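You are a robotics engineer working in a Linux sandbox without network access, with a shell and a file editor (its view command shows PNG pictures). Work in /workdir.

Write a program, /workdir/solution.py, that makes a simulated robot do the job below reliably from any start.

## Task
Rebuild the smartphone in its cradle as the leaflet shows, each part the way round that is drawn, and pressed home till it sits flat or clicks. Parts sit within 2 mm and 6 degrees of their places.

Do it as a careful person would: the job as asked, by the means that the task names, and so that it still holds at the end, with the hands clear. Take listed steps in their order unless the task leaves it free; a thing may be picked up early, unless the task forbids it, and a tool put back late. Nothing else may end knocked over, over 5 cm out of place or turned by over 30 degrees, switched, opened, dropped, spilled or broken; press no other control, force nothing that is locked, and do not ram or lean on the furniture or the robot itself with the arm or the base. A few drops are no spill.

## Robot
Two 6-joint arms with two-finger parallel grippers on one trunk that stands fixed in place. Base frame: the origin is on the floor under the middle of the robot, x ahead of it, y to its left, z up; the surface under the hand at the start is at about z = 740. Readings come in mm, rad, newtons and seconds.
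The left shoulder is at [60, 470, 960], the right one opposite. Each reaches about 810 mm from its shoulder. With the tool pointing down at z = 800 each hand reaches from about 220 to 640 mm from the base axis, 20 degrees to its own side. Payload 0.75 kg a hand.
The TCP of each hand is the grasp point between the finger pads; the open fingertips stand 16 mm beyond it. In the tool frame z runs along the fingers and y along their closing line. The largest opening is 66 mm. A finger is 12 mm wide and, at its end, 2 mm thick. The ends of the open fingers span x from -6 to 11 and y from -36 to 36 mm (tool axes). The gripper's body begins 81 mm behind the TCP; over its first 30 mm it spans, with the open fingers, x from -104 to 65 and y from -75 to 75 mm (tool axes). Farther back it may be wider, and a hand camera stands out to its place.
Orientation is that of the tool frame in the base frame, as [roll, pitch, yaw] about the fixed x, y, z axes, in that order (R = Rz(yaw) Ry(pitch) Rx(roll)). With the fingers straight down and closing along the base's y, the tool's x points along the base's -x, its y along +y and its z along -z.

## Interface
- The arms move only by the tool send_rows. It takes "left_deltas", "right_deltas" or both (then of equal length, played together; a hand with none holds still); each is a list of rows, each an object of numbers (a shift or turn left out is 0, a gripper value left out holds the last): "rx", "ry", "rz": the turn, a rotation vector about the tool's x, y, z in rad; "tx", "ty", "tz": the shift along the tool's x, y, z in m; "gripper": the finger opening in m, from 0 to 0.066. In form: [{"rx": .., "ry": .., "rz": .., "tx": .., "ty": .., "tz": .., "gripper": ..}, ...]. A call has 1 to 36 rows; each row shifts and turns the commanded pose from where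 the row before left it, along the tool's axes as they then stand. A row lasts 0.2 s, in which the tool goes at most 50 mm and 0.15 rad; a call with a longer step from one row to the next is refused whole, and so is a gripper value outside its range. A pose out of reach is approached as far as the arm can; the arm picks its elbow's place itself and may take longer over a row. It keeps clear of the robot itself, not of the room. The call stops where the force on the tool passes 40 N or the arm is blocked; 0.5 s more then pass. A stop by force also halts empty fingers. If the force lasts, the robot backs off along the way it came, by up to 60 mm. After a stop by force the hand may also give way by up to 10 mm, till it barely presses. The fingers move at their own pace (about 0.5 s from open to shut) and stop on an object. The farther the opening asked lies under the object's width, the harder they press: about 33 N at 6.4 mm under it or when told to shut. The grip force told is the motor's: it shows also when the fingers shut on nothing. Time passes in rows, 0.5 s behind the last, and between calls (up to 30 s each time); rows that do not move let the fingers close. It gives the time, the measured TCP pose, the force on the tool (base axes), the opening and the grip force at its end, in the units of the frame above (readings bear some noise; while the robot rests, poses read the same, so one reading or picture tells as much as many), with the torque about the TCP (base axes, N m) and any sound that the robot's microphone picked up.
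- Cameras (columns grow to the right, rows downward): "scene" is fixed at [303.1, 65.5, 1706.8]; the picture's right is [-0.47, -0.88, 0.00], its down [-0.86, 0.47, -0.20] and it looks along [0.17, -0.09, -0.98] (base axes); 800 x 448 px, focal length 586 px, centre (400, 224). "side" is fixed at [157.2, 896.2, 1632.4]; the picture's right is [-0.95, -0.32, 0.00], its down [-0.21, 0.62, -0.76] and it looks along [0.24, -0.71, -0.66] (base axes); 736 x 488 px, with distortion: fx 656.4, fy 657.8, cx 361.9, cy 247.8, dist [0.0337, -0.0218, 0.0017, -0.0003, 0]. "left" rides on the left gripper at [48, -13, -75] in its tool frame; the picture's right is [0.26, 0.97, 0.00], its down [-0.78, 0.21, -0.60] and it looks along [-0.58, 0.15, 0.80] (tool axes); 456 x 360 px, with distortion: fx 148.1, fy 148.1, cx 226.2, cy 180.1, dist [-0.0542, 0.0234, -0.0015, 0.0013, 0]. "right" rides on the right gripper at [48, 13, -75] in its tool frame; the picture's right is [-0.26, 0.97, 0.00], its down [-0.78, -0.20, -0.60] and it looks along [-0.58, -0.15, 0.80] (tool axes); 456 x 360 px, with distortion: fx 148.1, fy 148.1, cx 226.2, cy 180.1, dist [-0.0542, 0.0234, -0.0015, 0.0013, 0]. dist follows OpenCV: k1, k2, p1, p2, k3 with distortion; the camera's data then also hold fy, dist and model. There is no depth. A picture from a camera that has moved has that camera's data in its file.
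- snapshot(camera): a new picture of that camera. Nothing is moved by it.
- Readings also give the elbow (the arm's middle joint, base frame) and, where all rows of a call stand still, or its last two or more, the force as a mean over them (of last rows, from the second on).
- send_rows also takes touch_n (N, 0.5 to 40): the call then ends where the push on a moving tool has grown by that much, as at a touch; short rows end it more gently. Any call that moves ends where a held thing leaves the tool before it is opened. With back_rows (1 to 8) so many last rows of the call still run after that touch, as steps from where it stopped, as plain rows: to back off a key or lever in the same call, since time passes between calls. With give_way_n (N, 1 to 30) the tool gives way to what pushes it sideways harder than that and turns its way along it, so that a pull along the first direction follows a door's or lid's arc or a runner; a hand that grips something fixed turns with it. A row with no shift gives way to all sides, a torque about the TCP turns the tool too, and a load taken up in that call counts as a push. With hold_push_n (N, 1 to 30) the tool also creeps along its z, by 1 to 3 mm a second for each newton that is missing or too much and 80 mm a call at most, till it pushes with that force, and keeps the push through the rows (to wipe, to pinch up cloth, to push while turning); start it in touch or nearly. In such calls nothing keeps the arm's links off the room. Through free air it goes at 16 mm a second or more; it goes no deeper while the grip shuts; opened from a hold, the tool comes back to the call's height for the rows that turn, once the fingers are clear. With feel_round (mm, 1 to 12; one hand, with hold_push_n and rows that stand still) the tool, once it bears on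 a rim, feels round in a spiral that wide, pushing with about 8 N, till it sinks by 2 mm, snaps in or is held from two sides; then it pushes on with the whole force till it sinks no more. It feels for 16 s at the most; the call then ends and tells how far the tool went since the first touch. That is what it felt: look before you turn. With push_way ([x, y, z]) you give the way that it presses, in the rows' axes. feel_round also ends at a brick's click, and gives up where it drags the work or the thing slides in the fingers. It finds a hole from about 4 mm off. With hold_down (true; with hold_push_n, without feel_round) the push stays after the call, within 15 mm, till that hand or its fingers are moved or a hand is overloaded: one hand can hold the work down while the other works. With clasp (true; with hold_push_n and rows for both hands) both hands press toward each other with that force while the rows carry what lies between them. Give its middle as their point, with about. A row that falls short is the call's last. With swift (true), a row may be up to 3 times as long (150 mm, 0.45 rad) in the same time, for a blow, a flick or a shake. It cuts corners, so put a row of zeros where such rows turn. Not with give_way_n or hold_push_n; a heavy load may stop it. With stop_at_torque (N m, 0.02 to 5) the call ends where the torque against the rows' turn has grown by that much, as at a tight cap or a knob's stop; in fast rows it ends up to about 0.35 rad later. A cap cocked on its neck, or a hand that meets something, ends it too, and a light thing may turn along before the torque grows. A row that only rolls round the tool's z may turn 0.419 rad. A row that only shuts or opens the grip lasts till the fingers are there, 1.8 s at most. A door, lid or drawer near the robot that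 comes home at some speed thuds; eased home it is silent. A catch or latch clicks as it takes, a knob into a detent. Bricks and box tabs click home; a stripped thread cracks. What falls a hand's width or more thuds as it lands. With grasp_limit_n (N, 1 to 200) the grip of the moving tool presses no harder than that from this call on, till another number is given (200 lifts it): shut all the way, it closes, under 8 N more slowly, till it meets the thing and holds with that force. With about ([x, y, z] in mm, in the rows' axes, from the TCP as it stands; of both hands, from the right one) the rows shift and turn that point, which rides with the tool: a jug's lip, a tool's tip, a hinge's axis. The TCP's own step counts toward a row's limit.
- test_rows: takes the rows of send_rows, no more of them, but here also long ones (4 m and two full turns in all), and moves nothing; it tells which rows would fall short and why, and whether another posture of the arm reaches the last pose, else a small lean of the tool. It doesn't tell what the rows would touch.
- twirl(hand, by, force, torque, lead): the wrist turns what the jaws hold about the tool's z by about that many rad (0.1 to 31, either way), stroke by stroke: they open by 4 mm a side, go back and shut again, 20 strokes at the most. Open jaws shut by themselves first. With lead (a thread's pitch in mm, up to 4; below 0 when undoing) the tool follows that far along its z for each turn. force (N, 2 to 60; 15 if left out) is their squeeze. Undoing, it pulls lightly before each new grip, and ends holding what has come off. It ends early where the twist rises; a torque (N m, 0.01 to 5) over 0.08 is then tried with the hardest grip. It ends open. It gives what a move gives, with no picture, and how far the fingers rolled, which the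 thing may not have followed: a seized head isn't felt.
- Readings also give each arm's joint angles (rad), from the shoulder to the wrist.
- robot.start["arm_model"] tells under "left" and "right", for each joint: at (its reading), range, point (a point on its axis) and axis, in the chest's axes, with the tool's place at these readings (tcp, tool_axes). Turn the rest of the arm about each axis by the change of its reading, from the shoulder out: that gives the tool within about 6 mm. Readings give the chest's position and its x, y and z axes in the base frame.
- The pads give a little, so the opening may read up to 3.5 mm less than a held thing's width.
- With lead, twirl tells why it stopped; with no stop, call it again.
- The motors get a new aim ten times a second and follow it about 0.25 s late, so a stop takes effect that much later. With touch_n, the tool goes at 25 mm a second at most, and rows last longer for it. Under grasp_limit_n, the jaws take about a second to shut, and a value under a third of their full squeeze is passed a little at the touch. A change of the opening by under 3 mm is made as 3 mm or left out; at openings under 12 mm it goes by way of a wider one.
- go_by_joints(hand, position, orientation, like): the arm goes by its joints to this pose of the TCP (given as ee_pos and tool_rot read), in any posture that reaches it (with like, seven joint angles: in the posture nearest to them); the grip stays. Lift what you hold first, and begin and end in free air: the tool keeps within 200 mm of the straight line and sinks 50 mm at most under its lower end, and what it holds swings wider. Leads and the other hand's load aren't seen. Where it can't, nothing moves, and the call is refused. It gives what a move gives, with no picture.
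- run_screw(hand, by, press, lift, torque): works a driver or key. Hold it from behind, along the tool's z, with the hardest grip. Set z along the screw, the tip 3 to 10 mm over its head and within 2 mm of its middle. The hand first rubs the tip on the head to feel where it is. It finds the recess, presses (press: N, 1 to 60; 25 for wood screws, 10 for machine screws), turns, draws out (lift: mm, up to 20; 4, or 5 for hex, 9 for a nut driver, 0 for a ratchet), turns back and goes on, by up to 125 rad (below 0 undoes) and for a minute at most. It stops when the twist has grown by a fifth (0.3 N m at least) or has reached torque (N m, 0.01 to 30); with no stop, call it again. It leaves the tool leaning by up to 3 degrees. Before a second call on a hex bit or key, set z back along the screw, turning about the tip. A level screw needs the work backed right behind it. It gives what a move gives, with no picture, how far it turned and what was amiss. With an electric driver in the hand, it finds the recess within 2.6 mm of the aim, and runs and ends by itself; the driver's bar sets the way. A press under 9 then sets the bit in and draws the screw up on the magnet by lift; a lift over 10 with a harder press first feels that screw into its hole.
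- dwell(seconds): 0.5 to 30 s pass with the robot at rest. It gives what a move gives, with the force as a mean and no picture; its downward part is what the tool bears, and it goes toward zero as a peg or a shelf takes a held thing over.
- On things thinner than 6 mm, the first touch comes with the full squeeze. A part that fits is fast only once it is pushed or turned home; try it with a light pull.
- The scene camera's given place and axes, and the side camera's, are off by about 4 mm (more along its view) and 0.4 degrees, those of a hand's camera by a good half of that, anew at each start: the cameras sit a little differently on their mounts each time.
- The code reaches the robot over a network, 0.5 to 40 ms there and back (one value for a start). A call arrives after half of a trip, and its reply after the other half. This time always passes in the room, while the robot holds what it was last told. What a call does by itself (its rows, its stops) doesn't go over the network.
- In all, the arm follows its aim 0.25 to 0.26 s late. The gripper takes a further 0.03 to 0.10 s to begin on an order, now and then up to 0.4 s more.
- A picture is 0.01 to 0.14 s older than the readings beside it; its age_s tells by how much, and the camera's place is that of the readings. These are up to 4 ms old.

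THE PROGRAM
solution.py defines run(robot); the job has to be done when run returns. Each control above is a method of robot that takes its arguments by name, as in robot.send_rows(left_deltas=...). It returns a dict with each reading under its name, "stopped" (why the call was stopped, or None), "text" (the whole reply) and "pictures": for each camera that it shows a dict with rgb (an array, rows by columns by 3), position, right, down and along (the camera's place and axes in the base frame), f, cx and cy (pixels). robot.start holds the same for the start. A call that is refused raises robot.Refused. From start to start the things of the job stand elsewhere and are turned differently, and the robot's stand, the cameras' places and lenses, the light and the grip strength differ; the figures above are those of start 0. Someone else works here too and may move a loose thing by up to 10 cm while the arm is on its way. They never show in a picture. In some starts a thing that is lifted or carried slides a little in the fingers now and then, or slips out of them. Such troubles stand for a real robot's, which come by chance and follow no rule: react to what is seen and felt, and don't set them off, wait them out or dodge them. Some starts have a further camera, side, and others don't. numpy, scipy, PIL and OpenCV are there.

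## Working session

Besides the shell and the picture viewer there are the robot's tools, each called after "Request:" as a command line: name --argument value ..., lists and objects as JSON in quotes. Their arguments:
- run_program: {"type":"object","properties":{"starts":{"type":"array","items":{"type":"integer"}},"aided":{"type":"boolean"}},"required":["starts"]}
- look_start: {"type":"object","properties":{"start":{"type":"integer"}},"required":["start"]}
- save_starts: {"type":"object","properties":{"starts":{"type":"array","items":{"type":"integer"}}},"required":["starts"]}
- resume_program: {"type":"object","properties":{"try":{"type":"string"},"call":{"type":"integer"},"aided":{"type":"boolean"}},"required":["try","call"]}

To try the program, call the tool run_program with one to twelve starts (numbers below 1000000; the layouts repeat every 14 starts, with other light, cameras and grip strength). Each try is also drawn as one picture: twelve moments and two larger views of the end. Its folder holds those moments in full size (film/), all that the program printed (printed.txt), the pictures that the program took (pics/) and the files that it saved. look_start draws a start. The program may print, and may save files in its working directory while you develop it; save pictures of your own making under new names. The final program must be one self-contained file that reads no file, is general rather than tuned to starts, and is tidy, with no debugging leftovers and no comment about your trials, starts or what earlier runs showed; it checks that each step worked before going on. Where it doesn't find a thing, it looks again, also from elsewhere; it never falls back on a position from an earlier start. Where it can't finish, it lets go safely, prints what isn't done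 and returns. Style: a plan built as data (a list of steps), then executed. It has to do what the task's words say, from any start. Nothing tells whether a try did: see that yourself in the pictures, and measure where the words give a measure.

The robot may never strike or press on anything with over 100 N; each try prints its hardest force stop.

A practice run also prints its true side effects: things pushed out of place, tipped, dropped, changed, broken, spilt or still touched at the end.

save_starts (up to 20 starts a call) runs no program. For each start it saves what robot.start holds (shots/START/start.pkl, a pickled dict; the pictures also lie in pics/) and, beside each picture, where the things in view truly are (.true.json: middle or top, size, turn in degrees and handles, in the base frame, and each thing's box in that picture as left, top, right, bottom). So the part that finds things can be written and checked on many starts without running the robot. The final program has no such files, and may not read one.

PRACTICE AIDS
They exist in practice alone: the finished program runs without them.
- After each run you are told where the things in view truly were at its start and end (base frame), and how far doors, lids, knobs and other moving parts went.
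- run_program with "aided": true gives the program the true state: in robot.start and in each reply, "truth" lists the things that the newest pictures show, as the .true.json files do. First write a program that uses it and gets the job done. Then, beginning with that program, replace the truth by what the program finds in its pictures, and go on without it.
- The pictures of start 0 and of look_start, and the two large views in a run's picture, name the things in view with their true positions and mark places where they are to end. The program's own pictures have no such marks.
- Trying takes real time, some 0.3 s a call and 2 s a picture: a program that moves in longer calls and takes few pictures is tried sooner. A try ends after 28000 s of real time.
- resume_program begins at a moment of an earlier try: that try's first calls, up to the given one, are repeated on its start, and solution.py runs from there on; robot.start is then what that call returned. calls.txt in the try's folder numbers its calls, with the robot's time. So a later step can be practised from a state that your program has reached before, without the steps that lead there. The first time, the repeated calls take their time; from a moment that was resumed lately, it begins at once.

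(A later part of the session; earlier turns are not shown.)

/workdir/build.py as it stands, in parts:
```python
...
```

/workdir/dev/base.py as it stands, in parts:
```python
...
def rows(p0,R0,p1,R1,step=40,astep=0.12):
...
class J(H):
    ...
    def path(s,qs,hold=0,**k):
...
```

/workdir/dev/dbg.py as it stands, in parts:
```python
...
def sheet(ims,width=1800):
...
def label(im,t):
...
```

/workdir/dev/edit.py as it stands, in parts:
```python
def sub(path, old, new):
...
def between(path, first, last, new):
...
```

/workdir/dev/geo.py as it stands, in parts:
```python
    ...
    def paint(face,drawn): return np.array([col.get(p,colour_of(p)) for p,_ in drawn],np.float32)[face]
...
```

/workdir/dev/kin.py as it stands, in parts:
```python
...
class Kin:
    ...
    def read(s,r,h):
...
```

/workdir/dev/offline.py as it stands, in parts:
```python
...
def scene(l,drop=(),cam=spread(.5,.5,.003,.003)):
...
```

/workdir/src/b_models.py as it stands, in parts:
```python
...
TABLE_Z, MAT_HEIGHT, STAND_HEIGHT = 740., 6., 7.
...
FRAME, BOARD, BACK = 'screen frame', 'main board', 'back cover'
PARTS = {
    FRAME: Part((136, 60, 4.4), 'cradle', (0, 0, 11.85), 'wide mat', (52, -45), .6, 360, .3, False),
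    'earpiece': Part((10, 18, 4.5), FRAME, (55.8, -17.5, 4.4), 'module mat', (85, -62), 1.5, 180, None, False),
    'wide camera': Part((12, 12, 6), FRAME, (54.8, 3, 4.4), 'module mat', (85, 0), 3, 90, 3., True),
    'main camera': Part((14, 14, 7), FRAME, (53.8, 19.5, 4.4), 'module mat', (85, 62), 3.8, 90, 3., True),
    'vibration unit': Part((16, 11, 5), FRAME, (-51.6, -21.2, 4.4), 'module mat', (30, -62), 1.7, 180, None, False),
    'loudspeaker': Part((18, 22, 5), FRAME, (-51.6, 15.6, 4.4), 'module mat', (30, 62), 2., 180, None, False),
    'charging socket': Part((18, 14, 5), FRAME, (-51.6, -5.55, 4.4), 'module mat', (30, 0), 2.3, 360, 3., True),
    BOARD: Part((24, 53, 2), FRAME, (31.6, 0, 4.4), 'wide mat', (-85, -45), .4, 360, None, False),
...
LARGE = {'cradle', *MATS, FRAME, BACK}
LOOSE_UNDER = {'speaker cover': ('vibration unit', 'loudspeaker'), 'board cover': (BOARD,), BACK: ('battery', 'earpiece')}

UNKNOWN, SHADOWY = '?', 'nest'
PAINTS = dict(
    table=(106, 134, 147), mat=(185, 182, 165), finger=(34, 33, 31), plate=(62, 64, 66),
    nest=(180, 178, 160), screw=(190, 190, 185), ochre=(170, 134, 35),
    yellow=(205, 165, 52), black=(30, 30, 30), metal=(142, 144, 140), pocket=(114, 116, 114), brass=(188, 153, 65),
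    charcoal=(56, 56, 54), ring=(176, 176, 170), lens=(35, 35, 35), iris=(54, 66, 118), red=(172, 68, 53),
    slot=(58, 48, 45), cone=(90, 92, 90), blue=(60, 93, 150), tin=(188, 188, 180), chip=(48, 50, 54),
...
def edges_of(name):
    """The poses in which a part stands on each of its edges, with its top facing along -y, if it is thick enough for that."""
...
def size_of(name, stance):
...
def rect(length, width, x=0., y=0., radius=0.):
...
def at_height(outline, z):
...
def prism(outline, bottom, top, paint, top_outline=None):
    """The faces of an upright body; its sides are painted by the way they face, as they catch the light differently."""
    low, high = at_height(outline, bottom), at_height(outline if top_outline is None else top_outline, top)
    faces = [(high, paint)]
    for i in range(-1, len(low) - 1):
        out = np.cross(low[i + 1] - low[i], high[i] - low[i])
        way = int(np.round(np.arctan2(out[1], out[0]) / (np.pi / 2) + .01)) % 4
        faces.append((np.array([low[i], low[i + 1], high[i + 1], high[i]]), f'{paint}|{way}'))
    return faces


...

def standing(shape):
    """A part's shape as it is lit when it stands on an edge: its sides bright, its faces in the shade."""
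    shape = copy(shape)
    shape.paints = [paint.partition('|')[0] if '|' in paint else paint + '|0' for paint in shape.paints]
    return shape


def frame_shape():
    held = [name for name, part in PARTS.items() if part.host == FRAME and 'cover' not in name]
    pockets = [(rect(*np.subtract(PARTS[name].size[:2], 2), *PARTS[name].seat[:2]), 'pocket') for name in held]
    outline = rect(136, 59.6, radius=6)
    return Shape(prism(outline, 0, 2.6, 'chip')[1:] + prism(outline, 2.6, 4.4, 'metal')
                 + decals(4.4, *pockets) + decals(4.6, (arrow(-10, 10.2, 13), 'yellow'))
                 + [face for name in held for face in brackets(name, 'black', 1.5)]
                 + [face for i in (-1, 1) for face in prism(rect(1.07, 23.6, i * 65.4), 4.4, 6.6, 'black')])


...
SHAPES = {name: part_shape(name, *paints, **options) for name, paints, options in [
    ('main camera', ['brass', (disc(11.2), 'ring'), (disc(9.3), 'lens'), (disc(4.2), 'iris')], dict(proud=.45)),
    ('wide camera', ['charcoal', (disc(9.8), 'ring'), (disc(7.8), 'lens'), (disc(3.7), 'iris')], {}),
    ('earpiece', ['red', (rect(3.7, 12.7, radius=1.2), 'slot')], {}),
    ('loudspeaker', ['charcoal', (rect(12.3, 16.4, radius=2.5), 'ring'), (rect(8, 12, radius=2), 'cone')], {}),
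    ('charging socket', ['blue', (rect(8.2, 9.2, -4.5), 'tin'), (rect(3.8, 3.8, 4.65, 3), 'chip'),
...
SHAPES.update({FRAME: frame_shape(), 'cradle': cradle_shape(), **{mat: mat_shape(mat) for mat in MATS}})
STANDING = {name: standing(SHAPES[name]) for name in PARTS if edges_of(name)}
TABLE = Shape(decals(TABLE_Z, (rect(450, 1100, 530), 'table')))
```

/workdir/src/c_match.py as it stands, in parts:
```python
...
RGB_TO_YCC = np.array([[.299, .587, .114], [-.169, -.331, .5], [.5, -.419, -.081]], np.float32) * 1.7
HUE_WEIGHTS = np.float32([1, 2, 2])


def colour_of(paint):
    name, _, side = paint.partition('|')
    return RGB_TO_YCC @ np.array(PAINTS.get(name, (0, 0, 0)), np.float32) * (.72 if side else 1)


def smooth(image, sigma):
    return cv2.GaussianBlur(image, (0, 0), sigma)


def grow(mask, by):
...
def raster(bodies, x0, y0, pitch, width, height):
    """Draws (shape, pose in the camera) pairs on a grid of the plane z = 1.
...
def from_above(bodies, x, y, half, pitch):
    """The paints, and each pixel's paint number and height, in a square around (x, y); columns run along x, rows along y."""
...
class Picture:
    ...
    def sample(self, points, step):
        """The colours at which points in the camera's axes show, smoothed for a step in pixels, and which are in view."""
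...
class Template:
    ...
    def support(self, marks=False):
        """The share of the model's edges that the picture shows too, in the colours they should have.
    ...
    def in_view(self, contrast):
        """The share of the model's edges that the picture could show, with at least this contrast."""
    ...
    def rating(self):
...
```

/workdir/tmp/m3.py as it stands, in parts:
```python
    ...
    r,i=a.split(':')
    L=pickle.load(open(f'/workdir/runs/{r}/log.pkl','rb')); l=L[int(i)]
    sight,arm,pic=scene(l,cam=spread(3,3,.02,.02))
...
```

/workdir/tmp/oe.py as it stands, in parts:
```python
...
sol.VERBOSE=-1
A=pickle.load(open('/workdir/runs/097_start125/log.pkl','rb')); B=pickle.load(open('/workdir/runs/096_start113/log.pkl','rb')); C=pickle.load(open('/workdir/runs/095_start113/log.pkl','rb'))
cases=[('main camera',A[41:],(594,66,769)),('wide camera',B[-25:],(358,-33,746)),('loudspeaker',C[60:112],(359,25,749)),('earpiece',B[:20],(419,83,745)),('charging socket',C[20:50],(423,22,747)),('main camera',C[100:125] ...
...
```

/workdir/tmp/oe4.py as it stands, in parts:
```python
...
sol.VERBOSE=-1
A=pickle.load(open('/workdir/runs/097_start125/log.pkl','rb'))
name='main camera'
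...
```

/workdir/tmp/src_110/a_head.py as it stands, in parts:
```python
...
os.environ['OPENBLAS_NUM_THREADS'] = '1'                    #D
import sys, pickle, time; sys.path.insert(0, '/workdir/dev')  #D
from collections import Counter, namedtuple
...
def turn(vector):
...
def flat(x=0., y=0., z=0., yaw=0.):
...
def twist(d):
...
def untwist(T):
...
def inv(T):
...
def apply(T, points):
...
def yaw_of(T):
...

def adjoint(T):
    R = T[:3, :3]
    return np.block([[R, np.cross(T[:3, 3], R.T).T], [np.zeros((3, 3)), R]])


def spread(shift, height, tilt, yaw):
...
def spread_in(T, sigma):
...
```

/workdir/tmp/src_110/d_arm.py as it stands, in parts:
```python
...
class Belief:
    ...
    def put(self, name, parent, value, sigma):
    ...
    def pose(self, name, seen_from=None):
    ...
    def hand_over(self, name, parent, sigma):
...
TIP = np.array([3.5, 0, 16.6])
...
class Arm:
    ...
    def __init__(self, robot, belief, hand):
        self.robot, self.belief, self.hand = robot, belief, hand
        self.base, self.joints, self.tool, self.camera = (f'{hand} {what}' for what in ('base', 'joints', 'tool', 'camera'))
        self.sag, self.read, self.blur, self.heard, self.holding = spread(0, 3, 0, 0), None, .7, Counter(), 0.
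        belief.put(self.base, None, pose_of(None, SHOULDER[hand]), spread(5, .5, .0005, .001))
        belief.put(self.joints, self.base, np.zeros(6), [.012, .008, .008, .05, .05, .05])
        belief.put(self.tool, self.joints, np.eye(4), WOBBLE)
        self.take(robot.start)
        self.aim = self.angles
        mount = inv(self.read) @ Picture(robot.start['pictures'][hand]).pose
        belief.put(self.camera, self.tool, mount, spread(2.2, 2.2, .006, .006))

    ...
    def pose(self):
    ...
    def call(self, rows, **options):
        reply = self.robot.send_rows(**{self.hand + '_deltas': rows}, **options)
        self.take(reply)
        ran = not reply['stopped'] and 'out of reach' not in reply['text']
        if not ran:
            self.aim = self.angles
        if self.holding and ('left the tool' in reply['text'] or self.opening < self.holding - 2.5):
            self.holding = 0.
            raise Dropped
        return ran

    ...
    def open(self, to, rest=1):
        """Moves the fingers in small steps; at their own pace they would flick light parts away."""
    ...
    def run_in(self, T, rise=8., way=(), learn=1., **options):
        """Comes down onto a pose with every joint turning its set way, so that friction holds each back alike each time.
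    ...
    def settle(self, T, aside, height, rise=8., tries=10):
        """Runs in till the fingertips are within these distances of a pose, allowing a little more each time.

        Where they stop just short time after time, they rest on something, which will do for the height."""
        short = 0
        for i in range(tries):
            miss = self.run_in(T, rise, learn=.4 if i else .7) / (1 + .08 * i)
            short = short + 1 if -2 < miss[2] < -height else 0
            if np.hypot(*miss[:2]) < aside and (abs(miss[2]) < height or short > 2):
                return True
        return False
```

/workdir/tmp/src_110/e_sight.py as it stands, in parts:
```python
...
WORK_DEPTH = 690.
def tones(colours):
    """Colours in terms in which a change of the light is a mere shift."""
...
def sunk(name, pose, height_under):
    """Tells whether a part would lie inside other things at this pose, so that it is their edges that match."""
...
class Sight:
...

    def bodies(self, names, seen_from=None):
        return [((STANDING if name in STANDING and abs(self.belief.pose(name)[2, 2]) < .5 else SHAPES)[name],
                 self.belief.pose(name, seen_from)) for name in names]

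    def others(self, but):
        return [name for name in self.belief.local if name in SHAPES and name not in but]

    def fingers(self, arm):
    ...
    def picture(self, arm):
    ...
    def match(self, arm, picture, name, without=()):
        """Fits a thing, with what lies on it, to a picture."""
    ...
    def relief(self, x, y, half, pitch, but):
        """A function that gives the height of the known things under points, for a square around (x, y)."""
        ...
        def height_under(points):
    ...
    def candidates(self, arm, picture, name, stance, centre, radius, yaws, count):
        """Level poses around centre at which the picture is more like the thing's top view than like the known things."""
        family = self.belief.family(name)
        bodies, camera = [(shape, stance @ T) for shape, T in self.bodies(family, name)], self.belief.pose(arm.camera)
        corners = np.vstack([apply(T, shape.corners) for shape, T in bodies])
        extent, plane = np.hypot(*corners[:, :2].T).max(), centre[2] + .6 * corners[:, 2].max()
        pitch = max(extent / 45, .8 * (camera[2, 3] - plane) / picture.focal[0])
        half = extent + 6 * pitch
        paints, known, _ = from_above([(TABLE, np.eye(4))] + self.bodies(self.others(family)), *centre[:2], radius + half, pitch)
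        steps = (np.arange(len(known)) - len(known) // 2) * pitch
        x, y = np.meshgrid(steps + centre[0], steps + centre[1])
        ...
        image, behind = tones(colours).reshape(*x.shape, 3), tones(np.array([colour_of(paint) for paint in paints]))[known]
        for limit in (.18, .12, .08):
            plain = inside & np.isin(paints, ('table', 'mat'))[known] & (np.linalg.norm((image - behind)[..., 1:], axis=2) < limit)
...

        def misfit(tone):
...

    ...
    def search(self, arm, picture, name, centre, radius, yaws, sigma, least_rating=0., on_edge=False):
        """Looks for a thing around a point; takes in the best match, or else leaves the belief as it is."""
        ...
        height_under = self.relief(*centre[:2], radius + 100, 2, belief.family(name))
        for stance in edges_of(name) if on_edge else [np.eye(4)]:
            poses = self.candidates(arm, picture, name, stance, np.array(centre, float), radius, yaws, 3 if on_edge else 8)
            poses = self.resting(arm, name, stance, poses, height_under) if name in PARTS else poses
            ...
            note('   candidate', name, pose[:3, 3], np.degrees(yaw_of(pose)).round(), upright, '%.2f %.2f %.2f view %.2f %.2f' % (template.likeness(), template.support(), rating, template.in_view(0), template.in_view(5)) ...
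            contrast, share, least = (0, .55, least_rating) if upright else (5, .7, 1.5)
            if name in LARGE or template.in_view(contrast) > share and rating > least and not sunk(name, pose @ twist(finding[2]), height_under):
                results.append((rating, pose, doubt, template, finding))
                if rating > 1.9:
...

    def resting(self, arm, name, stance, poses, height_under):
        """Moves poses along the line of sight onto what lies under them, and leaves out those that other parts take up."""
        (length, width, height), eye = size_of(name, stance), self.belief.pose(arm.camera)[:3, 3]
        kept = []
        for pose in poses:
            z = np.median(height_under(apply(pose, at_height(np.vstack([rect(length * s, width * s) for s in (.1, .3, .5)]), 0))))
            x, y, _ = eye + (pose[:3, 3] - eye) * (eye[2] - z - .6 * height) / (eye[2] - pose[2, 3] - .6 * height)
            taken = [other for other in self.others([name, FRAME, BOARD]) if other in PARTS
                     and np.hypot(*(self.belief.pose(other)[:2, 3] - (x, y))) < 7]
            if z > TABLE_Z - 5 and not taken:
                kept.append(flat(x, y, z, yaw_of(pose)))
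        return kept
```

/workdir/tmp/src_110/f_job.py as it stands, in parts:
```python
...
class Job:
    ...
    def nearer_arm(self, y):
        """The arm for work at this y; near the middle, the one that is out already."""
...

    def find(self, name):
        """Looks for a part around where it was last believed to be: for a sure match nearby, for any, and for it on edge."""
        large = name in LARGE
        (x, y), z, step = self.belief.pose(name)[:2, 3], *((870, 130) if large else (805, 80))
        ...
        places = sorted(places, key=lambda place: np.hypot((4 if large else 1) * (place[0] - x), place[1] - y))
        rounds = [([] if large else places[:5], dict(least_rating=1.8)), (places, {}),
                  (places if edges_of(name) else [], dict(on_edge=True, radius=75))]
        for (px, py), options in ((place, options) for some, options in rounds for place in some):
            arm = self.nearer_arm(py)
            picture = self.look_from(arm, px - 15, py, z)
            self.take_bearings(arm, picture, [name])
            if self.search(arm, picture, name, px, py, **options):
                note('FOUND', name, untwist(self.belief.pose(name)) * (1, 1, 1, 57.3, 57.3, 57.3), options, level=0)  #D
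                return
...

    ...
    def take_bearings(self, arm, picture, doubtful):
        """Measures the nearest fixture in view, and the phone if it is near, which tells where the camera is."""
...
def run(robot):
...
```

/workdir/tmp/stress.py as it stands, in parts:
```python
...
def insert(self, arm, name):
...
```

View /workdir/tmp/v.png

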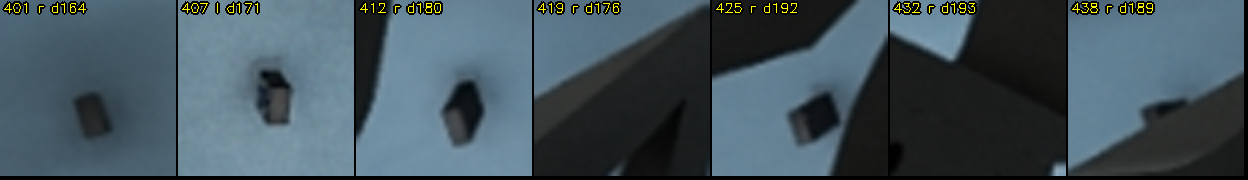

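```bash
cd /workdir && nproc && cat > tmp/ed.py <<'E'
from edit import *
# standing shapes, lit by the edge that is up
between('b_models.py', "def standing(shape):", "def frame_shape():", '''def standing(shape, way):
    """A part's shape as it is lit when it stands with this side up: that one bright, all others in the shade."""
    shape = copy(shape)
    shape.paints = [paint.replace(f'|{way}', '|up') if '|' in paint else paint + '|face' for paint in shape.paints]
    return shape


''')
sub('b_models.py', "STANDING = {name: standing(SHAPES[name]) for name in PARTS if edges_of(name)}",
    "STANDING = {name: [standing(SHAPES[name], way) for way in range(4)] for name in PARTS if edges_of(name)}")
sub('b_models.py', """        way = int(np.round(np.arctan2(out[1], out[0]) / (np.pi / 2) + .01)) % 4
        faces.append((np.array([low[i], low[i + 1], high[i + 1], high[i]]), f'{paint}|{way}'))
""", """        faces.append((np.array([low[i], low[i + 1], high[i + 1], high[i]]), f'{paint}|{quarter_of(out)}'))
""")
sub('a_head.py', """def adjoint(T):""", """def quarter_of(direction):
    return int(np.round(np.arctan2(direction[1], direction[0]) / (np.pi / 2) + .01)) % 4


def adjoint(T):""")
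sub('c_match.py', """(.72 if side else 1)""", """{'': 1, 'up': UP}.get(side, .72)""")
sub('c_match.py', """HUE_WEIGHTS = """, """UP = 1.
HUE_WEIGHTS = """)
between('e_sight.py', "    def bodies(self", "    def others(", '''    def shape_of(self, name):
        up = self.belief.pose(name)[2, :3]
        return STANDING[name][quarter_of(up)] if name in STANDING and abs(up[2]) < .5 else SHAPES[name]

    def bodies(self, names, seen_from=None):
        return [(self.shape_of(name), self.belief.pose(name, seen_from)) for name in names]

''')
E
PYTHONPATH=dev python3 tmp/ed.py; cat > tmp/oe6.py <<'E'
import sys; sys.path.insert(0,'/workdir/dev')
from offline import *
from multiprocessing import Pool
sol.VERBOSE=-1
ld=lambda r: pickle.load(open(f'/workdir/runs/{r}/log.pkl','rb'))
A,B,C,D,E=map(ld,('097_start125','096_start113','095_start113','111_start115','111_start128'))
cases=[('main camera',A[41:],(600,62,762.2),-40),('wide camera',D[-45:],(398,28,740),97),('wide camera',E[28:45],(580,-55,762.2),-88),('loudspeaker',C[60:112],(359,25,740),-9),('earpiece',B[:20],(419,83,740),-7),('charging socket',C[20:50],(423,22,740),128),('main camera',C[100:125],(359,66,740),-10)]
old={n:None for n in STANDING}
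def oldshape(n):
    s=copy(SHAPES[n]); s.paints=[p.partition('|')[0] if '|' in p else p+'|0' for p in s.paints]; return [s]*4
NEW=dict(STANDING)
def variant(up,side):
    if up is None: STANDING.update({n:oldshape(n) for n in NEW}); up=1
    else: STANDING.update(NEW)
    def colour_of(paint):
        name,_,s=paint.partition('|'); c=np.array(PAINTS.get(name,(0,0,0)),np.float32)
        if s=='up': return RGB_TO_YCC@(c*1.+np.float32(up))
        return RGB_TO_YCC@c*(side if s and name==MAIN[0] else .72 if s else 1)
    sol.colour_of=colour_of
MAIN=[None]
def work(k):
    name,L,true,yaw=cases[k]; true=np.array(true,float); seen=set(); rows=[]; MAIN[0]=SHAPES[name].paints[0]
    for l in L:
        tip=apply(l['world']@l['poses'][l['cam']+' tool'],TIP); key=tuple((tip/20).round())
        if abs(tip[2]-805)>8 or np.hypot(*(tip[:2]+(15,0)-true[:2]))>100 or key in seen or len(rows)>4: continue
        seen.add(key); s,arm,pic=scene(l); b=s.belief; variant(0,.72); best=[]
        for st in edges_of(name)[:1+(PARTS[name].period!=90)]:
            for y in np.radians([yaw,yaw+180,yaw+90,yaw-90]):
                b.put(name,None,flat(*true,y)@st,spread_in(st,spread(5,.6,.005,.15)))
                t,f=s.match(arm,pic,name); best.append((t.rating(),b.pose(name)@twist(f[2]),st))
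        _,P,st=max(best,key=lambda r:r[0]); row=[]
        for v in ((None,.72),(0,.72),(0,.55),(20,.55),(35,.55)):
            variant(*v); b.put(name,None,P,spread_in(st,spread(2,.6,.005,.1)))
            t,f=s.match(arm,pic,name); row.append('%.2f/%.2f'%(t.rating(),t.support()))
        rows.append(f'  {l["cam"][0]} v{t.in_view(5):.2f} '+'  '.join(row))
    return name+'\n'+'\n'.join(rows)
with Pool(4) as p: print('\n'.join(p.map(work,range(len(cases)))))
E
time python3 tmp/oe6.py
```

```text
2
main camera
  l v0.80 1.60/0.70  1.84/0.74  1.97/0.75  2.01/0.75  2.03/0.75
  l v0.67 0.66/0.30  0.69/0.35  0.71/0.36  0.71/0.36  0.72/0.36
  l v0.82 1.73/0.68  1.84/0.69  1.93/0.68  1.95/0.69  1.96/0.69
  l v0.61 0.65/0.30  1.04/0.37  1.09/0.37  1.11/0.37  1.10/0.37
  l v0.84 1.49/0.67  1.79/0.72  1.92/0.73  1.96/0.74  1.98/0.74
wide camera
  l v1.00 1.71/0.77  1.71/0.77  1.71/0.77  1.66/0.72  1.58/0.65
  l v1.00 1.64/0.75  1.70/0.77  1.71/0.77  1.73/0.79  1.71/0.77
  l v0.00 0.00/0.00  0.00/0.00  0.00/0.00  0.00/0.00  0.00/0.00
  r v0.00 0.00/0.00  0.00/0.00  0.00/0.00  0.00/0.00  0.00/0.00
  l v1.00 1.72/0.79  1.72/0.79  1.72/0.78  1.71/0.78  1.65/0.72
wide camera
  r v1.00 0.98/0.39  1.01/0.39  1.02/0.39  1.01/0.41  1.07/0.41
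  r v1.00 0.79/0.32  0.62/0.29  0.55/0.26  0.47/0.25  0.49/0.25
  l v1.00 0.99/0.52  0.97/0.52  0.90/0.49  0.84/0.48  0.81/0.46
  r v1.00 0.89/0.35  0.99/0.36  0.99/0.36  0.97/0.35  0.92/0.35
  r v1.00 2.11/0.77  2.11/0.77  2.10/0.77  2.02/0.74  1.93/0.70
loudspeaker
  l v1.00 1.70/0.78  1.70/0.78  1.68/0.78  1.61/0.75  1.50/0.67
  l v1.00 1.97/0.79  1.96/0.78  2.17/0.80  2.34/0.82  2.32/0.81
  l v1.00 1.76/0.82  1.76/0.82  1.77/0.83  1.74/0.80  1.66/0.72
  r v0.31 0.27/0.05  0.49/0.09  0.42/0.08  0.42/0.08  0.42/0.08
  l v0.54 1.42/0.65  1.42/0.65  1.46/0.66  1.47/0.66  1.47/0.67
earpiece
  l v1.00 1.89/0.91  1.89/0.91  1.89/0.91  1.90/0.91  1.89/0.91
  l v1.00 1.83/0.87  1.87/0.89  1.87/0.89  1.89/0.90  1.88/0.90
  l v0.00 0.00/0.00  0.00/0.00  0.00/0.00  0.00/0.00  0.00/0.00
  l v0.00 0.00/0.00  0.00/0.00  0.00/0.00  0.00/0.00  0.00/0.00
  l v1.00 1.76/0.85  1.86/0.88  1.87/0.89  1.89/0.91  1.89/0.91
charging socket
  l v1.00 1.66/0.67  1.72/0.68  1.78/0.68  1.90/0.72  1.93/0.70
  l v1.00 1.32/0.62  1.72/0.76  1.79/0.79  1.72/0.80  1.70/0.78
  r v1.00 1.53/0.58  1.54/0.58  1.49/0.54  1.38/0.50  1.29/0.45
  r v1.00 1.74/0.63  1.74/0.63  1.90/0.64  1.88/0.63  1.82/0.59
  r v0.00 0.00/0.00  0.00/0.00  0.00/0.00  0.00/0.00  0.00/0.00
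main camera
  l v1.00 1.73/0.79  1.77/0.80  1.80/0.80  1.81/0.82  1.82/0.82
  l v0.00 0.00/0.00  0.00/0.00  0.00/0.00  0.00/0.00  0.00/0.00
  l v0.65 1.73/0.69  1.73/0.69  1.97/0.76  2.04/0.77  2.07/0.79
  l v1.00 1.72/0.80  1.78/0.81  1.80/0.82  1.82/0.83  1.82/0.83
  l v0.62 1.73/0.65  1.73/0.65  1.91/0.71  1.96/0.73  1.98/0.73
real	0m12.133s
user	0m18.096s
sys	0m1.400s
```

```bash
cd /workdir && cat > tmp/ed.py <<'E'
from edit import *
sub('b_models.py', """[paint.replace(f'|{way}', '|up') if '|' in paint else paint + '|face' for paint in shape.paints]""",
    """[paint[:-2] if paint.endswith(f'|{way}') else paint + ('|' if '|' in paint else '||') for paint in shape.paints]""")
sub('c_match.py', "UP = 1.\n", "")
between('c_match.py', "def colour_of(", "def smooth(", '''def colour_of(paint):
    """A paint's colour, a shade darker for each bar behind its name."""
    return RGB_TO_YCC @ np.array(PAINTS.get(paint.partition('|')[0], (0, 0, 0)), np.float32) * .72 ** paint.count('|')


''')
# lenses of the back cover
sub('b_models.py', "LOOSE_UNDER = ", "COVER_LENSES = [(54, 19.6, 9), (54, 3, 9)]\nLOOSE_UNDER = ")
between('e_sight.py', "    def resting(", None, '''    def resting(self, arm, name, stance, poses, height_under):
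        """Moves poses along the line of sight onto what lies under them, and leaves out those on other parts and their lenses."""
        (length, width, height), eye = size_of(name, stance), self.belief.pose(arm.camera)[:3, 3]
        taken = [self.belief.pose(other)[:3, 3] for other in self.others([name, FRAME, BOARD]) if other in PARTS]
        if 'camera' in name:
            taken += list(apply(self.belief.pose(BACK), COVER_LENSES))
        kept = []
        for pose in poses:
            z = np.median(height_under(apply(pose, at_height(np.vstack([rect(length * s, width * s) for s in (.1, .3, .5)]), 0))))
            x, y, _ = eye + (pose[:3, 3] - eye) * (eye[2] - z - .6 * height) / (eye[2] - pose[2, 3] - .6 * height)
            if z > TABLE_Z - 5 and all(np.hypot(*(spot[:2] - (x, y))) > 7 for spot in taken):
                kept.append(flat(x, y, z, yaw_of(pose)))
        return kept
''')
sub('e_sight.py', """            if name in LARGE or template.in_view(contrast) > share and rating > least and not sunk(name, pose @ twist(finding[2]), height_under):
""", """            plain_to_see = template.in_view(contrast) > share and rating > least
            if name in LARGE or plain_to_see and not sunk(name, pose @ twist(finding[2]), height_under):
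""")
# order of the rounds
between('f_job.py', "    def find(self", "        large = name", '''    def find(self, name):
        """Looks for a part around where it was last believed to be, lying and on edge: for a sure match nearby, then for any."""
''')
between('f_job.py', "        rounds = [", "            arm = self.nearer_arm(py)", '''        stances = [{}] + [dict(on_edge=True, radius=75)] * bool(edges_of(name))
        looks = chain(product(stances, [] if large else places[:5], [1.75]), product(stances, places, [0.]))
        for options, (px, py), least_rating in looks:
''')
sub('f_job.py', "if self.search(arm, picture, name, px, py, **options):", "if self.search(arm, picture, name, px, py, least_rating=least_rating, **options):")
sub('f_job.py', "57.3), options, level=0)", "57.3), options, least_rating, level=0)")
sub('e_sight.py', "else (5, .7, 1.5)", "else (5, .7, max(least_rating, 1.5) if on_edge else 1.5)")
# no more pushing after a stop
sub('d_arm.py', """        ran = not reply['stopped'] and""", """        self.stopped = bool(reply['stopped'])
        ran = not self.stopped and""")
sub('d_arm.py', "self.aim = self.angles\n        mount", "self.aim, self.stopped = self.angles, False\n        mount")
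sub('d_arm.py', """        short = 0
        for i in range(tries):
            miss = self.run_in(T, rise, learn=.4 if i else .7) / (1 + .08 * i)
            short = short + 1 if -2 < miss[2] < -height else 0
            if np.hypot(*miss[:2]) < aside and (abs(miss[2]) < height or short > 2):
                return True
""", """        short, blocked, sag = 0, 0, self.sag
        for i in range(tries):
            miss = self.run_in(T, rise, learn=.4 if i else .7) / (1 + .08 * i)
            short, blocked = short + 1 if -2 < miss[2] < -height else 0, blocked + 1 if miss[2] < -4 else 0
            if np.hypot(*miss[:2]) < aside and (abs(miss[2]) < height or short > 2):
                return True
            if self.stopped or blocked > 2:
                self.sag = sag
                break
""")
sub('d_arm.py', """which will do for the height.\"\"\"""", """which will do for the height;
        where they stop far short, something is in the way.\"\"\"""")
E
PYTHONPATH=dev python3 tmp/ed.py; grep -n "least_rating" src/*.py | cut -c1-170
python3 - <<'E'
import re,glob,collections
# how often do three runs in a row end over 4 mm short?
c=collections.Counter()
for f in glob.glob('/workdir/runs/09[27]_*/trace.txt')+glob.glob('/workdir/runs/102_*/trace.txt')+glob.glob('/workdir/runs/111_*/trace.txt'):
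    n=0
    for l in open(f):
        m=re.match(r'\s+run t=(\S+) miss \[([^\]]*)\]',l)
        if not m: n=0; continue
        z=float(m[2].split()[2]); n=n+1 if z/(1+.08*n)<-4 else 0
        if n==3: c[f.split('/')[-2]]+=1
print(c)
E
cat > tmp/oe.py <<'E'
import sys; sys.path.insert(0,'/workdir/dev')
from offline import *
from multiprocessing import Pool
sol.VERBOSE=-1
ld=lambda r: pickle.load(open(f'/workdir/runs/{r}/log.pkl','rb'))
A,B,C,D,E=map(ld,('097_start125','096_start113','095_start113','111_start115','111_start128'))
cases=[('main camera',A[41:],(600,62,769)),('wide camera',D[-45:],(398,28,746)),('wide camera',E[28:45],(580,-55,768)),('loudspeaker',C[60:112],(359,25,749)),('charging socket',C[20:50],(423,22,747))]
def work(k):
    name,L,true=cases[k]
    out=[]; t0=time.process_time(); seen=set()
    for l in L:
        tip=apply(l['world']@l['poses'][l['cam']+' tool'],TIP)
        key=tuple((tip/20).round())
        if abs(tip[2]-805)>8 or np.hypot(*(tip[:2]+(15,0)-true[:2]))>85 or key in seen or len(out)>3: continue
        seen.add(key)
        s,arm,pic=scene(l); b=s.belief; b.put(name,None,flat(300,300,740),spread(1,1,.1,.1))
        best=[]; m=s.match
        def spy(*a,**k):
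            r=m(*a,**k); best.append((r[0].rating(),r[0].support(),r[0].in_view(5))); return r
        s.match=spy
        ok=s.search(arm,pic,name,(tip[0]+15,tip[1],752),75,np.radians(np.arange(-90,90,15)),spread(4,2.5,.05,.15),0,True)
        P=b.pose(name); c=apply(P,(0,0,PARTS[name].size[2]/2))
        out.append(('OK d%.0f y%.0f '%(np.linalg.norm(c-true),np.degrees(np.arctan2(P[1,2],P[0,2]))) if ok else '-- ')+'r%.2f s%.2f v%.2f'%max(best,default=(0,0,0))+' @%d,%d'%tuple(np.array(true[:2])-tip[:2]-(15,0)))
    return ' '.join((name[:8],'%.0fs'%(time.process_time()-t0),' | '.join(out)))
with Pool(2) as p: print('\n'.join(p.map(work,range(len(cases)))))
E
time python3 tmp/oe.py
```

```text
src/e_sight.py:155:    def search(self, arm, picture, name, centre, radius, yaws, sigma, least_rating=0., on_edge=False):
src/e_sight.py:173:            contrast, share, least = (0, .55, least_rating) if upright else (5, .7, max(least_rating, 1.5) if on_edge else 1.5)
src/f_job.py:178:        for options, (px, py), least_rating in looks:
src/f_job.py:182:            if self.search(arm, picture, name, px, py, least_rating=least_rating, **options):
src/f_job.py:183:                note('FOUND', name, untwist(self.belief.pose(name)) * (1, 1, 1, 57.3, 57.3, 57.3), options, least_rating, level=0)  #D
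src/f_job.py:187:    def search(self, arm, picture, name, x, y, radius=120, least_rating=0., on_edge=False):
src/f_job.py:192:        return self.sight.search(arm, picture, name, centre, radius + 75 * large, yaws, spread(4, 2.5, .05, .15), least_rating, on_edge)
src/f_job.py:389:                if name in LARGE or not self.search(arm, self.sight.picture(arm), name, *planned[:2, 3], 20, least_rating=1.8):
Counter({'111_start124': 3, '102_start147': 2})
main cam 13s -- r1.41 s0.57 v0.83 @33,1 | OK d66 y-123 r1.69 s0.59 v1.00 @79,0 | OK d5 y-136 r1.91 s0.69 v0.83 @36,0
wide cam 20s -- r0.93 s0.25 v0.76 @-7,4 | -- r1.03 s0.31 v0.79 @-7,-72 | -- r1.25 s0.38 v0.80 @-27,17 | -- r0.92 s0.26 v0.72 @-27,18
wide cam 6s OK d6 y3 r1.91 s0.70 v1.00 @18,-18 | OK d6 y179 r2.02 s0.82 v1.00 @17,63 | OK d6 y2 r2.06 s0.73 v1.00 @15,0 | OK d6 y-175 r2.07 s0.74 v1.00 @74,0
loudspea 25s -- r0.78 s0.18 v0.46 @-45,26 | -- r0.74 s0.15 v0.58 @-46,6 | -- r0.80 s0.17 v0.44 @-43,5 | OK d4 y-99 r1.85 s0.65 v1.00 @-46,-36
charging 15s OK d3 y37 r1.89 s0.73 v1.00 @-37,-18 | OK d3 y-141 r1.76 s0.67 v1.00 @-22,7 | OK d3 y40 r1.93 s0.64 v1.00 @17,4 | -- r1.37 s0.52 v0.47 @-24,-74
real	0m50.036s
user	1m19.936s
sys	0m1.164s
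```

```bash
cd /workdir && python3 - <<'E'
import re
L=open('/workdir/runs/102_start147/trace.txt').read().split('\n'); n=0; last=''
for i,l in enumerate(L):
    if l.startswith(('LEG','CK')): last=l
    m=re.match(r'\s+run t=(\S+) miss \[([^\]]*)\]',l)
    if not m: n=0; continue
    z=float(m[2].split()[2]); n=n+1 if z/(1+.08*n)<-4 else 0
    if n==3: print(last[:100]); print('\n'.join(x[:110] for x in L[i-3:i+4]))
E
cat > tmp/oe4.py <<'E'
import sys; sys.path.insert(0,'/workdir/dev')
from offline import *
import dbg
sol.VERBOSE=-1
D=pickle.load(open('/workdir/runs/111_start115/log.pkl','rb'))
name='wide camera'; true=np.array((398,28,740)); seen=set(); ims=[]
for i,l in enumerate(D[-45:]):
    tip=apply(l['world']@l['poses'][l['cam']+' tool'],TIP); key=tuple((tip/20).round())
    if abs(tip[2]-805)>8 or np.hypot(*(tip[:2]+(15,0)-true[:2]))>100 or key in seen: continue
    seen.add(key)
    s,arm,pic=scene(l); b=s.belief
    b.put(name,None,flat(300,300,740),spread(1,1,.1,.1))
    centre=np.array((tip[0]+15,tip[1],752.)); st=edges_of(name)[0]
    h=s.relief(*centre[:2],175,2,[name])
    poses=s.candidates(arm,pic,name,st,centre,75,np.radians(np.arange(-90,90,15)),8)
    rest=s.resting(arm,name,st,poses,h)
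    print(i,(true[:2]-centre[:2]).round(),'|',*[np.r_[p[:2,3]-true[:2],np.degrees(yaw_of(p))].round().astype(int) for p in rest])
    ims.append(dbg.label(np.ascontiguousarray(l['pic']['rgb'][...,::-1]),str(i)))
cv2.imwrite('/workdir/tmp/v.png',dbg.sheet(ims[:3],1400))
E
python3 tmp/oe4.py
```

```text
LEG speaker cover right cost 5.1 heading 0 lean 36 tilt [0. 4.]
   run t=1493.6 miss [ 0.68 -0.58 -0.59] [-5.95 -2.11 -1.46] F [-5.5 -8.9  3.3] sag [ 1.  2.  2.  1. -1. -2.] 
   run t=1495.3 miss [-0.11 -2.93 -7.33] [-6.94  5.89  3.47] F [-10.  -12.5   9.6] sag [ 1.  1. -1. -0.  1. -1
   run t=1497.1 miss [ 0.08 -4.55 -7.56] [-8.3   9.47 -3.24] F [ -9.6 -11.4  10.9] sag [ 1.  0. -2. -2.  3. -2
   run t=1498.8 miss [-0.81 -5.04 -7.57] [-9.93 10.11 -1.29] F [ -8.6 -10.5   9.4] sag [ 1. -1. -4. -3.  5. -2
   run t=1500.5 miss [-0.29 -5.27 -7.54] [-10.55   8.16  -4.28] F [ -7.9 -10.6  11.4] sag [ 1. -2. -5. -6.  7.
   run t=1502.3 miss [-0.91 -5.39 -7.59] [-10.81  12.42 -11.46] F [-7.6 -9.5 10.3] sag [ 1. -3. -7. -7. 10. -5
   run t=1504.0 miss [-0.39 -4.37 -7.45] [-12.24   8.84  -2.39] F [ -8.2 -10.1  12.4] sag [  1.  -3.  -8. -10.
LEG speaker cover right cost 11.4 heading 0 lean 28 tilt [0. 6.]
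   run t=1556.5 miss [0.09 0.76 0.36] [-0.42 -1.73 -2.57] F [-6.6 -8.6  3.3] sag [ 0.  2.  2.  3. -3. -2.] q [
   run t=1558.2 miss [-0.81 -2.39 -7.17] [-5.31  7.21  0.92] F [ -9.1 -11.    7.5] sag [ 0.  1. -1.  1.  0. -2
   run t=1559.9 miss [ 0.16 -4.03 -7.32] [-9.61 11.65 -3.85] F [-10.6 -11.6  10.5] sag [ 0.  1. -2. -1.  2. -3
   run t=1561.7 miss [ 0.66 -4.29 -7.4 ] [-5.12  8.23  0.88] F [-10.7 -11.7  10. ] sag [ 0. -0. -4. -2.  4. -3
   run t=1563.4 miss [-0.09 -4.95 -7.46] [-7.66  5.84 -3.93] F [ -9.  -11.   10.7] sag [ 0. -1. -5. -3.  6. -4
   run t=1565.1 miss [-0.71 -5.73 -7.21] [-15.67  10.39  -8.43] F [ -9.5 -10.3  11.8] sag [ 0. -2. -7. -6.  8.
   run t=1566.8 miss [-0.24 -5.28 -7.32] [-11.21  10.12   0.72] F [-10.7 -10.6  12.2] sag [ 0. -4. -8. -8. 10.
2 [-8.  5.] | [ 52 -17  75] [52 22 75] [ 52  29 -75] [ 52  16 -75] [ 52 -18 -75] [52 -2 75] [ 52   6 -75] [ 52 -10 -75]
3 [-85.   6.] | [ 67  16 -90] [67 16 75] [68  3 75] [ 66  10 -90] [ 68  18 -15] [92 49  0] [6 0 0] [ 98  48 -15]
4 [ -8. -73.] | [53 -7 75] [ 53  -4 -75] [53  6 75] [53 39 75] [ 53  26 -90] [ 53  16 -90] [ 54  46 -60] [ 53  53 -90]
5 [-9. 88.] | [ 81 -37   0] [ 92 -37   0] [ 74 -37   0] [ 52 -10 -90] [ 52 -17 -90] [ 67 -38   0] [ 51 -24 -90] [ 57 -38   0]
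12 [-28.  18.] | [ 51  -3 -90] [ 51 -11 -90] [ 51 -19 -90] [ 51   6 -90] [ 51  33 -90] [ 52  23 -90] [ 52 -11  75] [52 -3 75]
17 [-28.  19.] | [ 52  -9 -90] [ 52 -17 -90] [ 52  25 -90] [ 52  -1 -90] [ 52  33 -90] [ 52  17 -90] [ 53 -14  75] [ 52   7 -90]
22 [-27. -61.] | [ 52  -1 -90] [ 52  -9 -90] [ 52   8 -90] [ 52 -17 -90] [ 52  18 -90] [ 52  26 -90] [53 -1 75] [ 52  34 -90]
32 [-26.  19.] | [ 52  39 -90] [ 52  -1 -90] [ 52 -11 -90] [ 52  25 -90] [ 52   7 -90] [ 52  17 -90] [ 52 -19 -90] [52 39 75]
```

View /workdir/tmp/v.png

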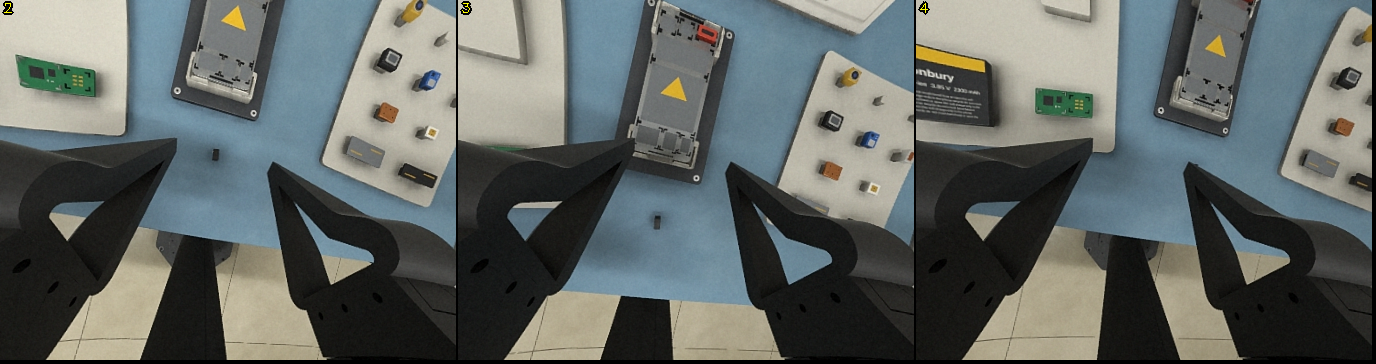

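```bash
cd /workdir && cat > tmp/ed.py <<'E'
from edit import *
between('e_sight.py', "        paints, known, _ = from_above([(TABLE, np.eye(4))] + self.bodies(self.others(family))", "        for limit in (.18", '''        steps = np.arange(-int(radius / pitch + half / pitch), int(radius / pitch + half / pitch) + 1) * pitch
        x, y = np.meshgrid(steps + centre[0], steps + centre[1])
        points = apply(inv(camera), np.c_[x.ravel(), y.ravel(), np.full(x.size, plane)])
        colours, inside = picture.sample(points, 1)
        scene = [self.fingers(arm), (TABLE, inv(camera))] + self.bodies(self.others(family), arm.camera)
        face, _, faces = raster(scene, -2, -2, .005, 800, 800)
        paints, owners = map(np.array, zip(*faces))
        columns, rows = np.clip(np.round((points[:, :2] / np.maximum(points[:, 2:], 1) + 2) / .005), 0, 799).astype(int).T
        known, hidden = face[rows, columns].reshape(x.shape), grow((owners == 0)[face], 8)[rows, columns]
        inside = (inside & ~hidden).reshape(x.shape) & (paints != UNKNOWN)[known] & (x < WORK_DEPTH)
        image, behind = tones(colours).reshape(*x.shape, 3), tones(np.array([colour_of(paint) for paint in paints]))[known]
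''')
sub('e_sight.py', "for stance in edges_of(name) if on_edge else [np.eye(4)]:", "for stance in edges_of(name)[:PARTS[name].period // 90] if on_edge else [np.eye(4)]:")
sub('e_sight.py', "radius, yaws, 3 if on_edge else 8)", "radius, yaws, 4 if on_edge else 8)")
E
PYTHONPATH=dev python3 tmp/ed.py; time python3 tmp/oe.py
cat > tmp/of.py <<'E'
# replays the searches that ended in FOUND, and the survey's, with the present code
import sys,glob,re; sys.path.insert(0,'/workdir/dev')
from offline import *
from multiprocessing import Pool
sol.VERBOSE=-1
def work(run):
    L=pickle.load(open(run+'/log.pkl','rb')); out=[]; n=0; jobs=[]
    for line in open(run+'/trace.txt'):
        m=re.match(r'\s+picture (\d+)',line)
        if m: n=int(m[1])
        m=re.match(r'FOUND (.*?) \[([^\]]*)\] (.*)',line)
        if m and 'on_edge' not in m[3]: jobs.append((m[1],n,np.array(m[2].split(),float),'1.8' in m[3]))
    for name in ('cradle','wide mat','module mat'):
        first=next(i for i,l in enumerate(L) if name in l['poses']); jobs.append((name,first,untwist(L[first+1]['world']@L[first+1]['poses'][name])*(1,1,1,57.3,57.3,57.3),False))
    for name,n,old,sure in jobs[:9]+jobs[9:][-3:]:
        l=L[n]; first=name=='cradle'
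        s,arm,pic=scene(l,cam=spread(4,4,.03,.03) if name in ('cradle','module mat') else spread(2,2,.01,.01)); b=s.belief
        tip=apply(l['world']@l['poses'][l['cam']+' tool'],TIP)
        if name in PARTS:
            b.hand_over(name,None,spread(1,1,.1,.1))
            job=Job.__new__(Job); job.belief,job.sight,job.home=b,s,{p for p in (FRAME,) if b.parent[p]=='cradle'}; arm.tip=lambda: tip
            job.take_bearings(arm,pic,[name])
            ok=job.search(arm,pic,name,tip[0]+15,tip[1],least_rating=1.75*sure)
        else:
            ok=s.search(arm,pic,name,b.pose(name)[:3,3],140,np.radians(np.arange(-32,33,4)),spread(10,.2,.001,.1))
        P=b.pose(name); d=np.hypot(*(P[:2,3]-old[:2])); up=P[2,2]*turn(old[3:]/57.3)[2,2]
        out.append('.' if ok and d<7 and up>.8 else f'[{name} {n} {ok} d{d:.0f} {up:.1f}]')
    return run.split('/')[-1]+' '+''.join(out)
runs=[r for b in sys.argv[1:] for r in sorted(glob.glob(f'/workdir/runs/{b}_*'))]
with Pool(2) as p: print('\n'.join(p.map(work,runs,1)))
E
time python3 tmp/of.py 111 102
```

```text
main cam 4s OK d4 y-136 r1.92 s0.71 v0.80 @33,1 | OK d66 y-123 r1.69 s0.59 v1.00 @79,0 | OK d5 y-136 r1.91 s0.69 v0.83 @36,0
wide cam 6s OK d1 y-84 r1.70 s0.76 v1.00 @-7,4 | -- r1.72 s0.40 v0.44 @-7,-72 | OK d1 y98 r1.72 s0.78 v1.00 @-27,17 | OK d1 y-85 r1.71 s0.77 v1.00 @-27,18
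wide cam 4s OK d6 y3 r1.91 s0.70 v1.00 @18,-18 | OK d6 y179 r2.02 s0.82 v1.00 @17,63 | OK d6 y2 r2.06 s0.73 v1.00 @15,0 | -- r1.57 s0.54 v1.00 @74,0
loudspea 16s OK d2 y-98 r1.84 s0.39 v0.59 @-45,26 | OK d2 y82 r1.86 s0.39 v0.58 @-46,6 | OK d2 y82 r1.85 s0.41 v0.59 @-43,5 | OK d2 y-97 r2.20 s0.79 v1.00 @-46,-36
charging 20s OK d3 y37 r1.89 s0.73 v1.00 @-37,-18 | OK d3 y-140 r1.76 s0.67 v1.00 @-22,7 | OK d3 y40 r1.93 s0.64 v1.00 @17,4 | -- r1.38 s0.49 v0.41 @-24,-74
111_start112 ....[module mat 4 True d11 1.0]
111_start115 .....[wide camera 65 False d101 -1.0]...
111_start118 .....[vibration unit 114 False d240 -0.0][vibration unit 146 False d39 0.0][vibration unit 163 True d3 -1.0]...[module mat 3 True d7 1.0]
111_start121 ....[loudspeaker 95 False d131 1.0]....[module mat 3 True d13 1.0]
111_start124 .....[loudspeaker 97 False d82 1.0][loudspeaker 105 False d47 -1.0][loudspeaker 113 True d11 1.0].[cradle 0 True d8 1.0].[module mat 3 True d12 1.0]
111_start128 ..[wide camera 37 False d29 1.0][wide camera 53 False d278 -1.0]...
102_start136 ....[module mat 3 True d17 1.0]
102_start137 ....
102_start138 ..[cradle 0 True d8 1.0].[module mat 3 True d12 1.0]
102_start139 ........
102_start140 .....[module mat 4 True d10 1.0]
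102_start141 .....[wide mat 1 True d8 1.0].
102_start142 .....
102_start143 ....
102_start144 [back cover 2 True d10 1.0]...
102_start145 ....[module mat 3 True d11 1.0]
102_start146 .....
102_start147 ...[speaker cover 192 False d53 1.0]....
real	0m33.655s
user	0m50.707s
sys	0m0.968s

real	2m55.163s
user	4m50.228s
sys	0m3.056s
```

```bash
cd /workdir && python3 - <<'E'
import re
for run,ns in (('111_start118',(114,146,163)),('111_start121',(95,)),('111_start124',(97,105,113)),('102_start147',(192,))):
    L=open(f'/workdir/runs/{run}/trace.txt').read().split('\n'); n=0; ck=''
    for i,l in enumerate(L):
        m=re.match(r'\s+picture (\d+)',l)
        if m: n=int(m[1])
        if l.startswith('CK'): ck=l
        if l.startswith('FOUND') and n in ns:
            nxt=next(x for x in L[i:] if x.startswith('CK'))
            c=[x.split()[-4] for x in L[i-30:i] if 'candidate' in x]
            print(run[-3:],n,l[6:75],'best',max(c[-16:],default='-'),'\n    before:',ck[7:95],'\n    after: ',nxt[7:95])
E
```

```text
118 114 vibration unit [ 573.19  123.7   751.19  -17.02 -179.2     0.06] {} best 1.75 
    before: dropped vibration unit t=632 truth [488.0, 34.0, 766.0] yaw 81.0 tilt 166 [762.0, 770.0] 
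    after:  held vibration unit t=1244 truth [488.0, 34.0, 789.0] yaw 78.0 tilt 166 [785.0, 793.0]
118 146 vibration unit [ 537.81  130.9   751.03  -19.2  -178.98    0.06] {'le best 1.83 
    before: dropped vibration unit t=632 truth [488.0, 34.0, 766.0] yaw 81.0 tilt 166 [762.0, 770.0] 
    after:  held vibration unit t=1244 truth [488.0, 34.0, 789.0] yaw 78.0 tilt 166 [785.0, 793.0]
118 163 vibration unit [ 487.75   24.61  767.71  -20.38 -178.83    0.08] {} best 1.63 
    before: dropped vibration unit t=632 truth [488.0, 34.0, 766.0] yaw 81.0 tilt 166 [762.0, 770.0] 
    after:  held vibration unit t=1244 truth [488.0, 34.0, 789.0] yaw 78.0 tilt 166 [785.0, 793.0]
121 95 loudspeaker [335.63 117.75 740.41  -0.35  -0.01 -39.92] {'least_ratin best 2.42 
    before: dropped loudspeaker t=759 truth [331.0, 113.0, 743.0] yaw -130.0 tilt 0 [740.0, 745.0] 
    after:  held loudspeaker t=790 truth [334.0, 113.0, 770.0] yaw -130.0 tilt 1 [767.0, 773.0]
124 97 loudspeaker [523.78  10.74 742.69   0.02  -8.35 -91.43] {} best 1.62 
    before: dropped loudspeaker t=711 truth [455.0, 47.0, 755.0] yaw -88.0 tilt 90 [746.0, 764.0] 
    after:  held loudspeaker t=1196 truth [438.0, 36.0, 767.0] yaw 179.0 tilt 0 [764.0, 770.0]
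124 105 loudspeaker [478.5   24.74 760.39  -0.25  -1.71 178.83] {} best 1.40 
    before: dropped loudspeaker t=711 truth [455.0, 47.0, 755.0] yaw -88.0 tilt 90 [746.0, 764.0] 
    after:  held loudspeaker t=1196 truth [438.0, 36.0, 767.0] yaw 179.0 tilt 0 [764.0, 770.0]
124 113 loudspeaker [488.62  23.78 761.58  -0.03  -0.62  85.19] {} best 1.54 
    before: dropped loudspeaker t=711 truth [455.0, 47.0, 755.0] yaw -88.0 tilt 90 [746.0, 764.0] 
    after:  held loudspeaker t=1196 truth [438.0, 36.0, 767.0] yaw 179.0 tilt 0 [764.0, 770.0]
147 192 speaker cover [534.61  35.36 767.12   1.52   6.98   0.45] {'least_rat best 2.02 
    before: dropped speaker cover t=1234 truth [488.0, -26.0, 744.0] yaw -101.0 tilt 7 [740.0, 748.0 
    after:  dropped speaker cover t=1398 truth [488.0, -26.0, 744.0] yaw -101.0 tilt 7 [740.0, 748.0
```

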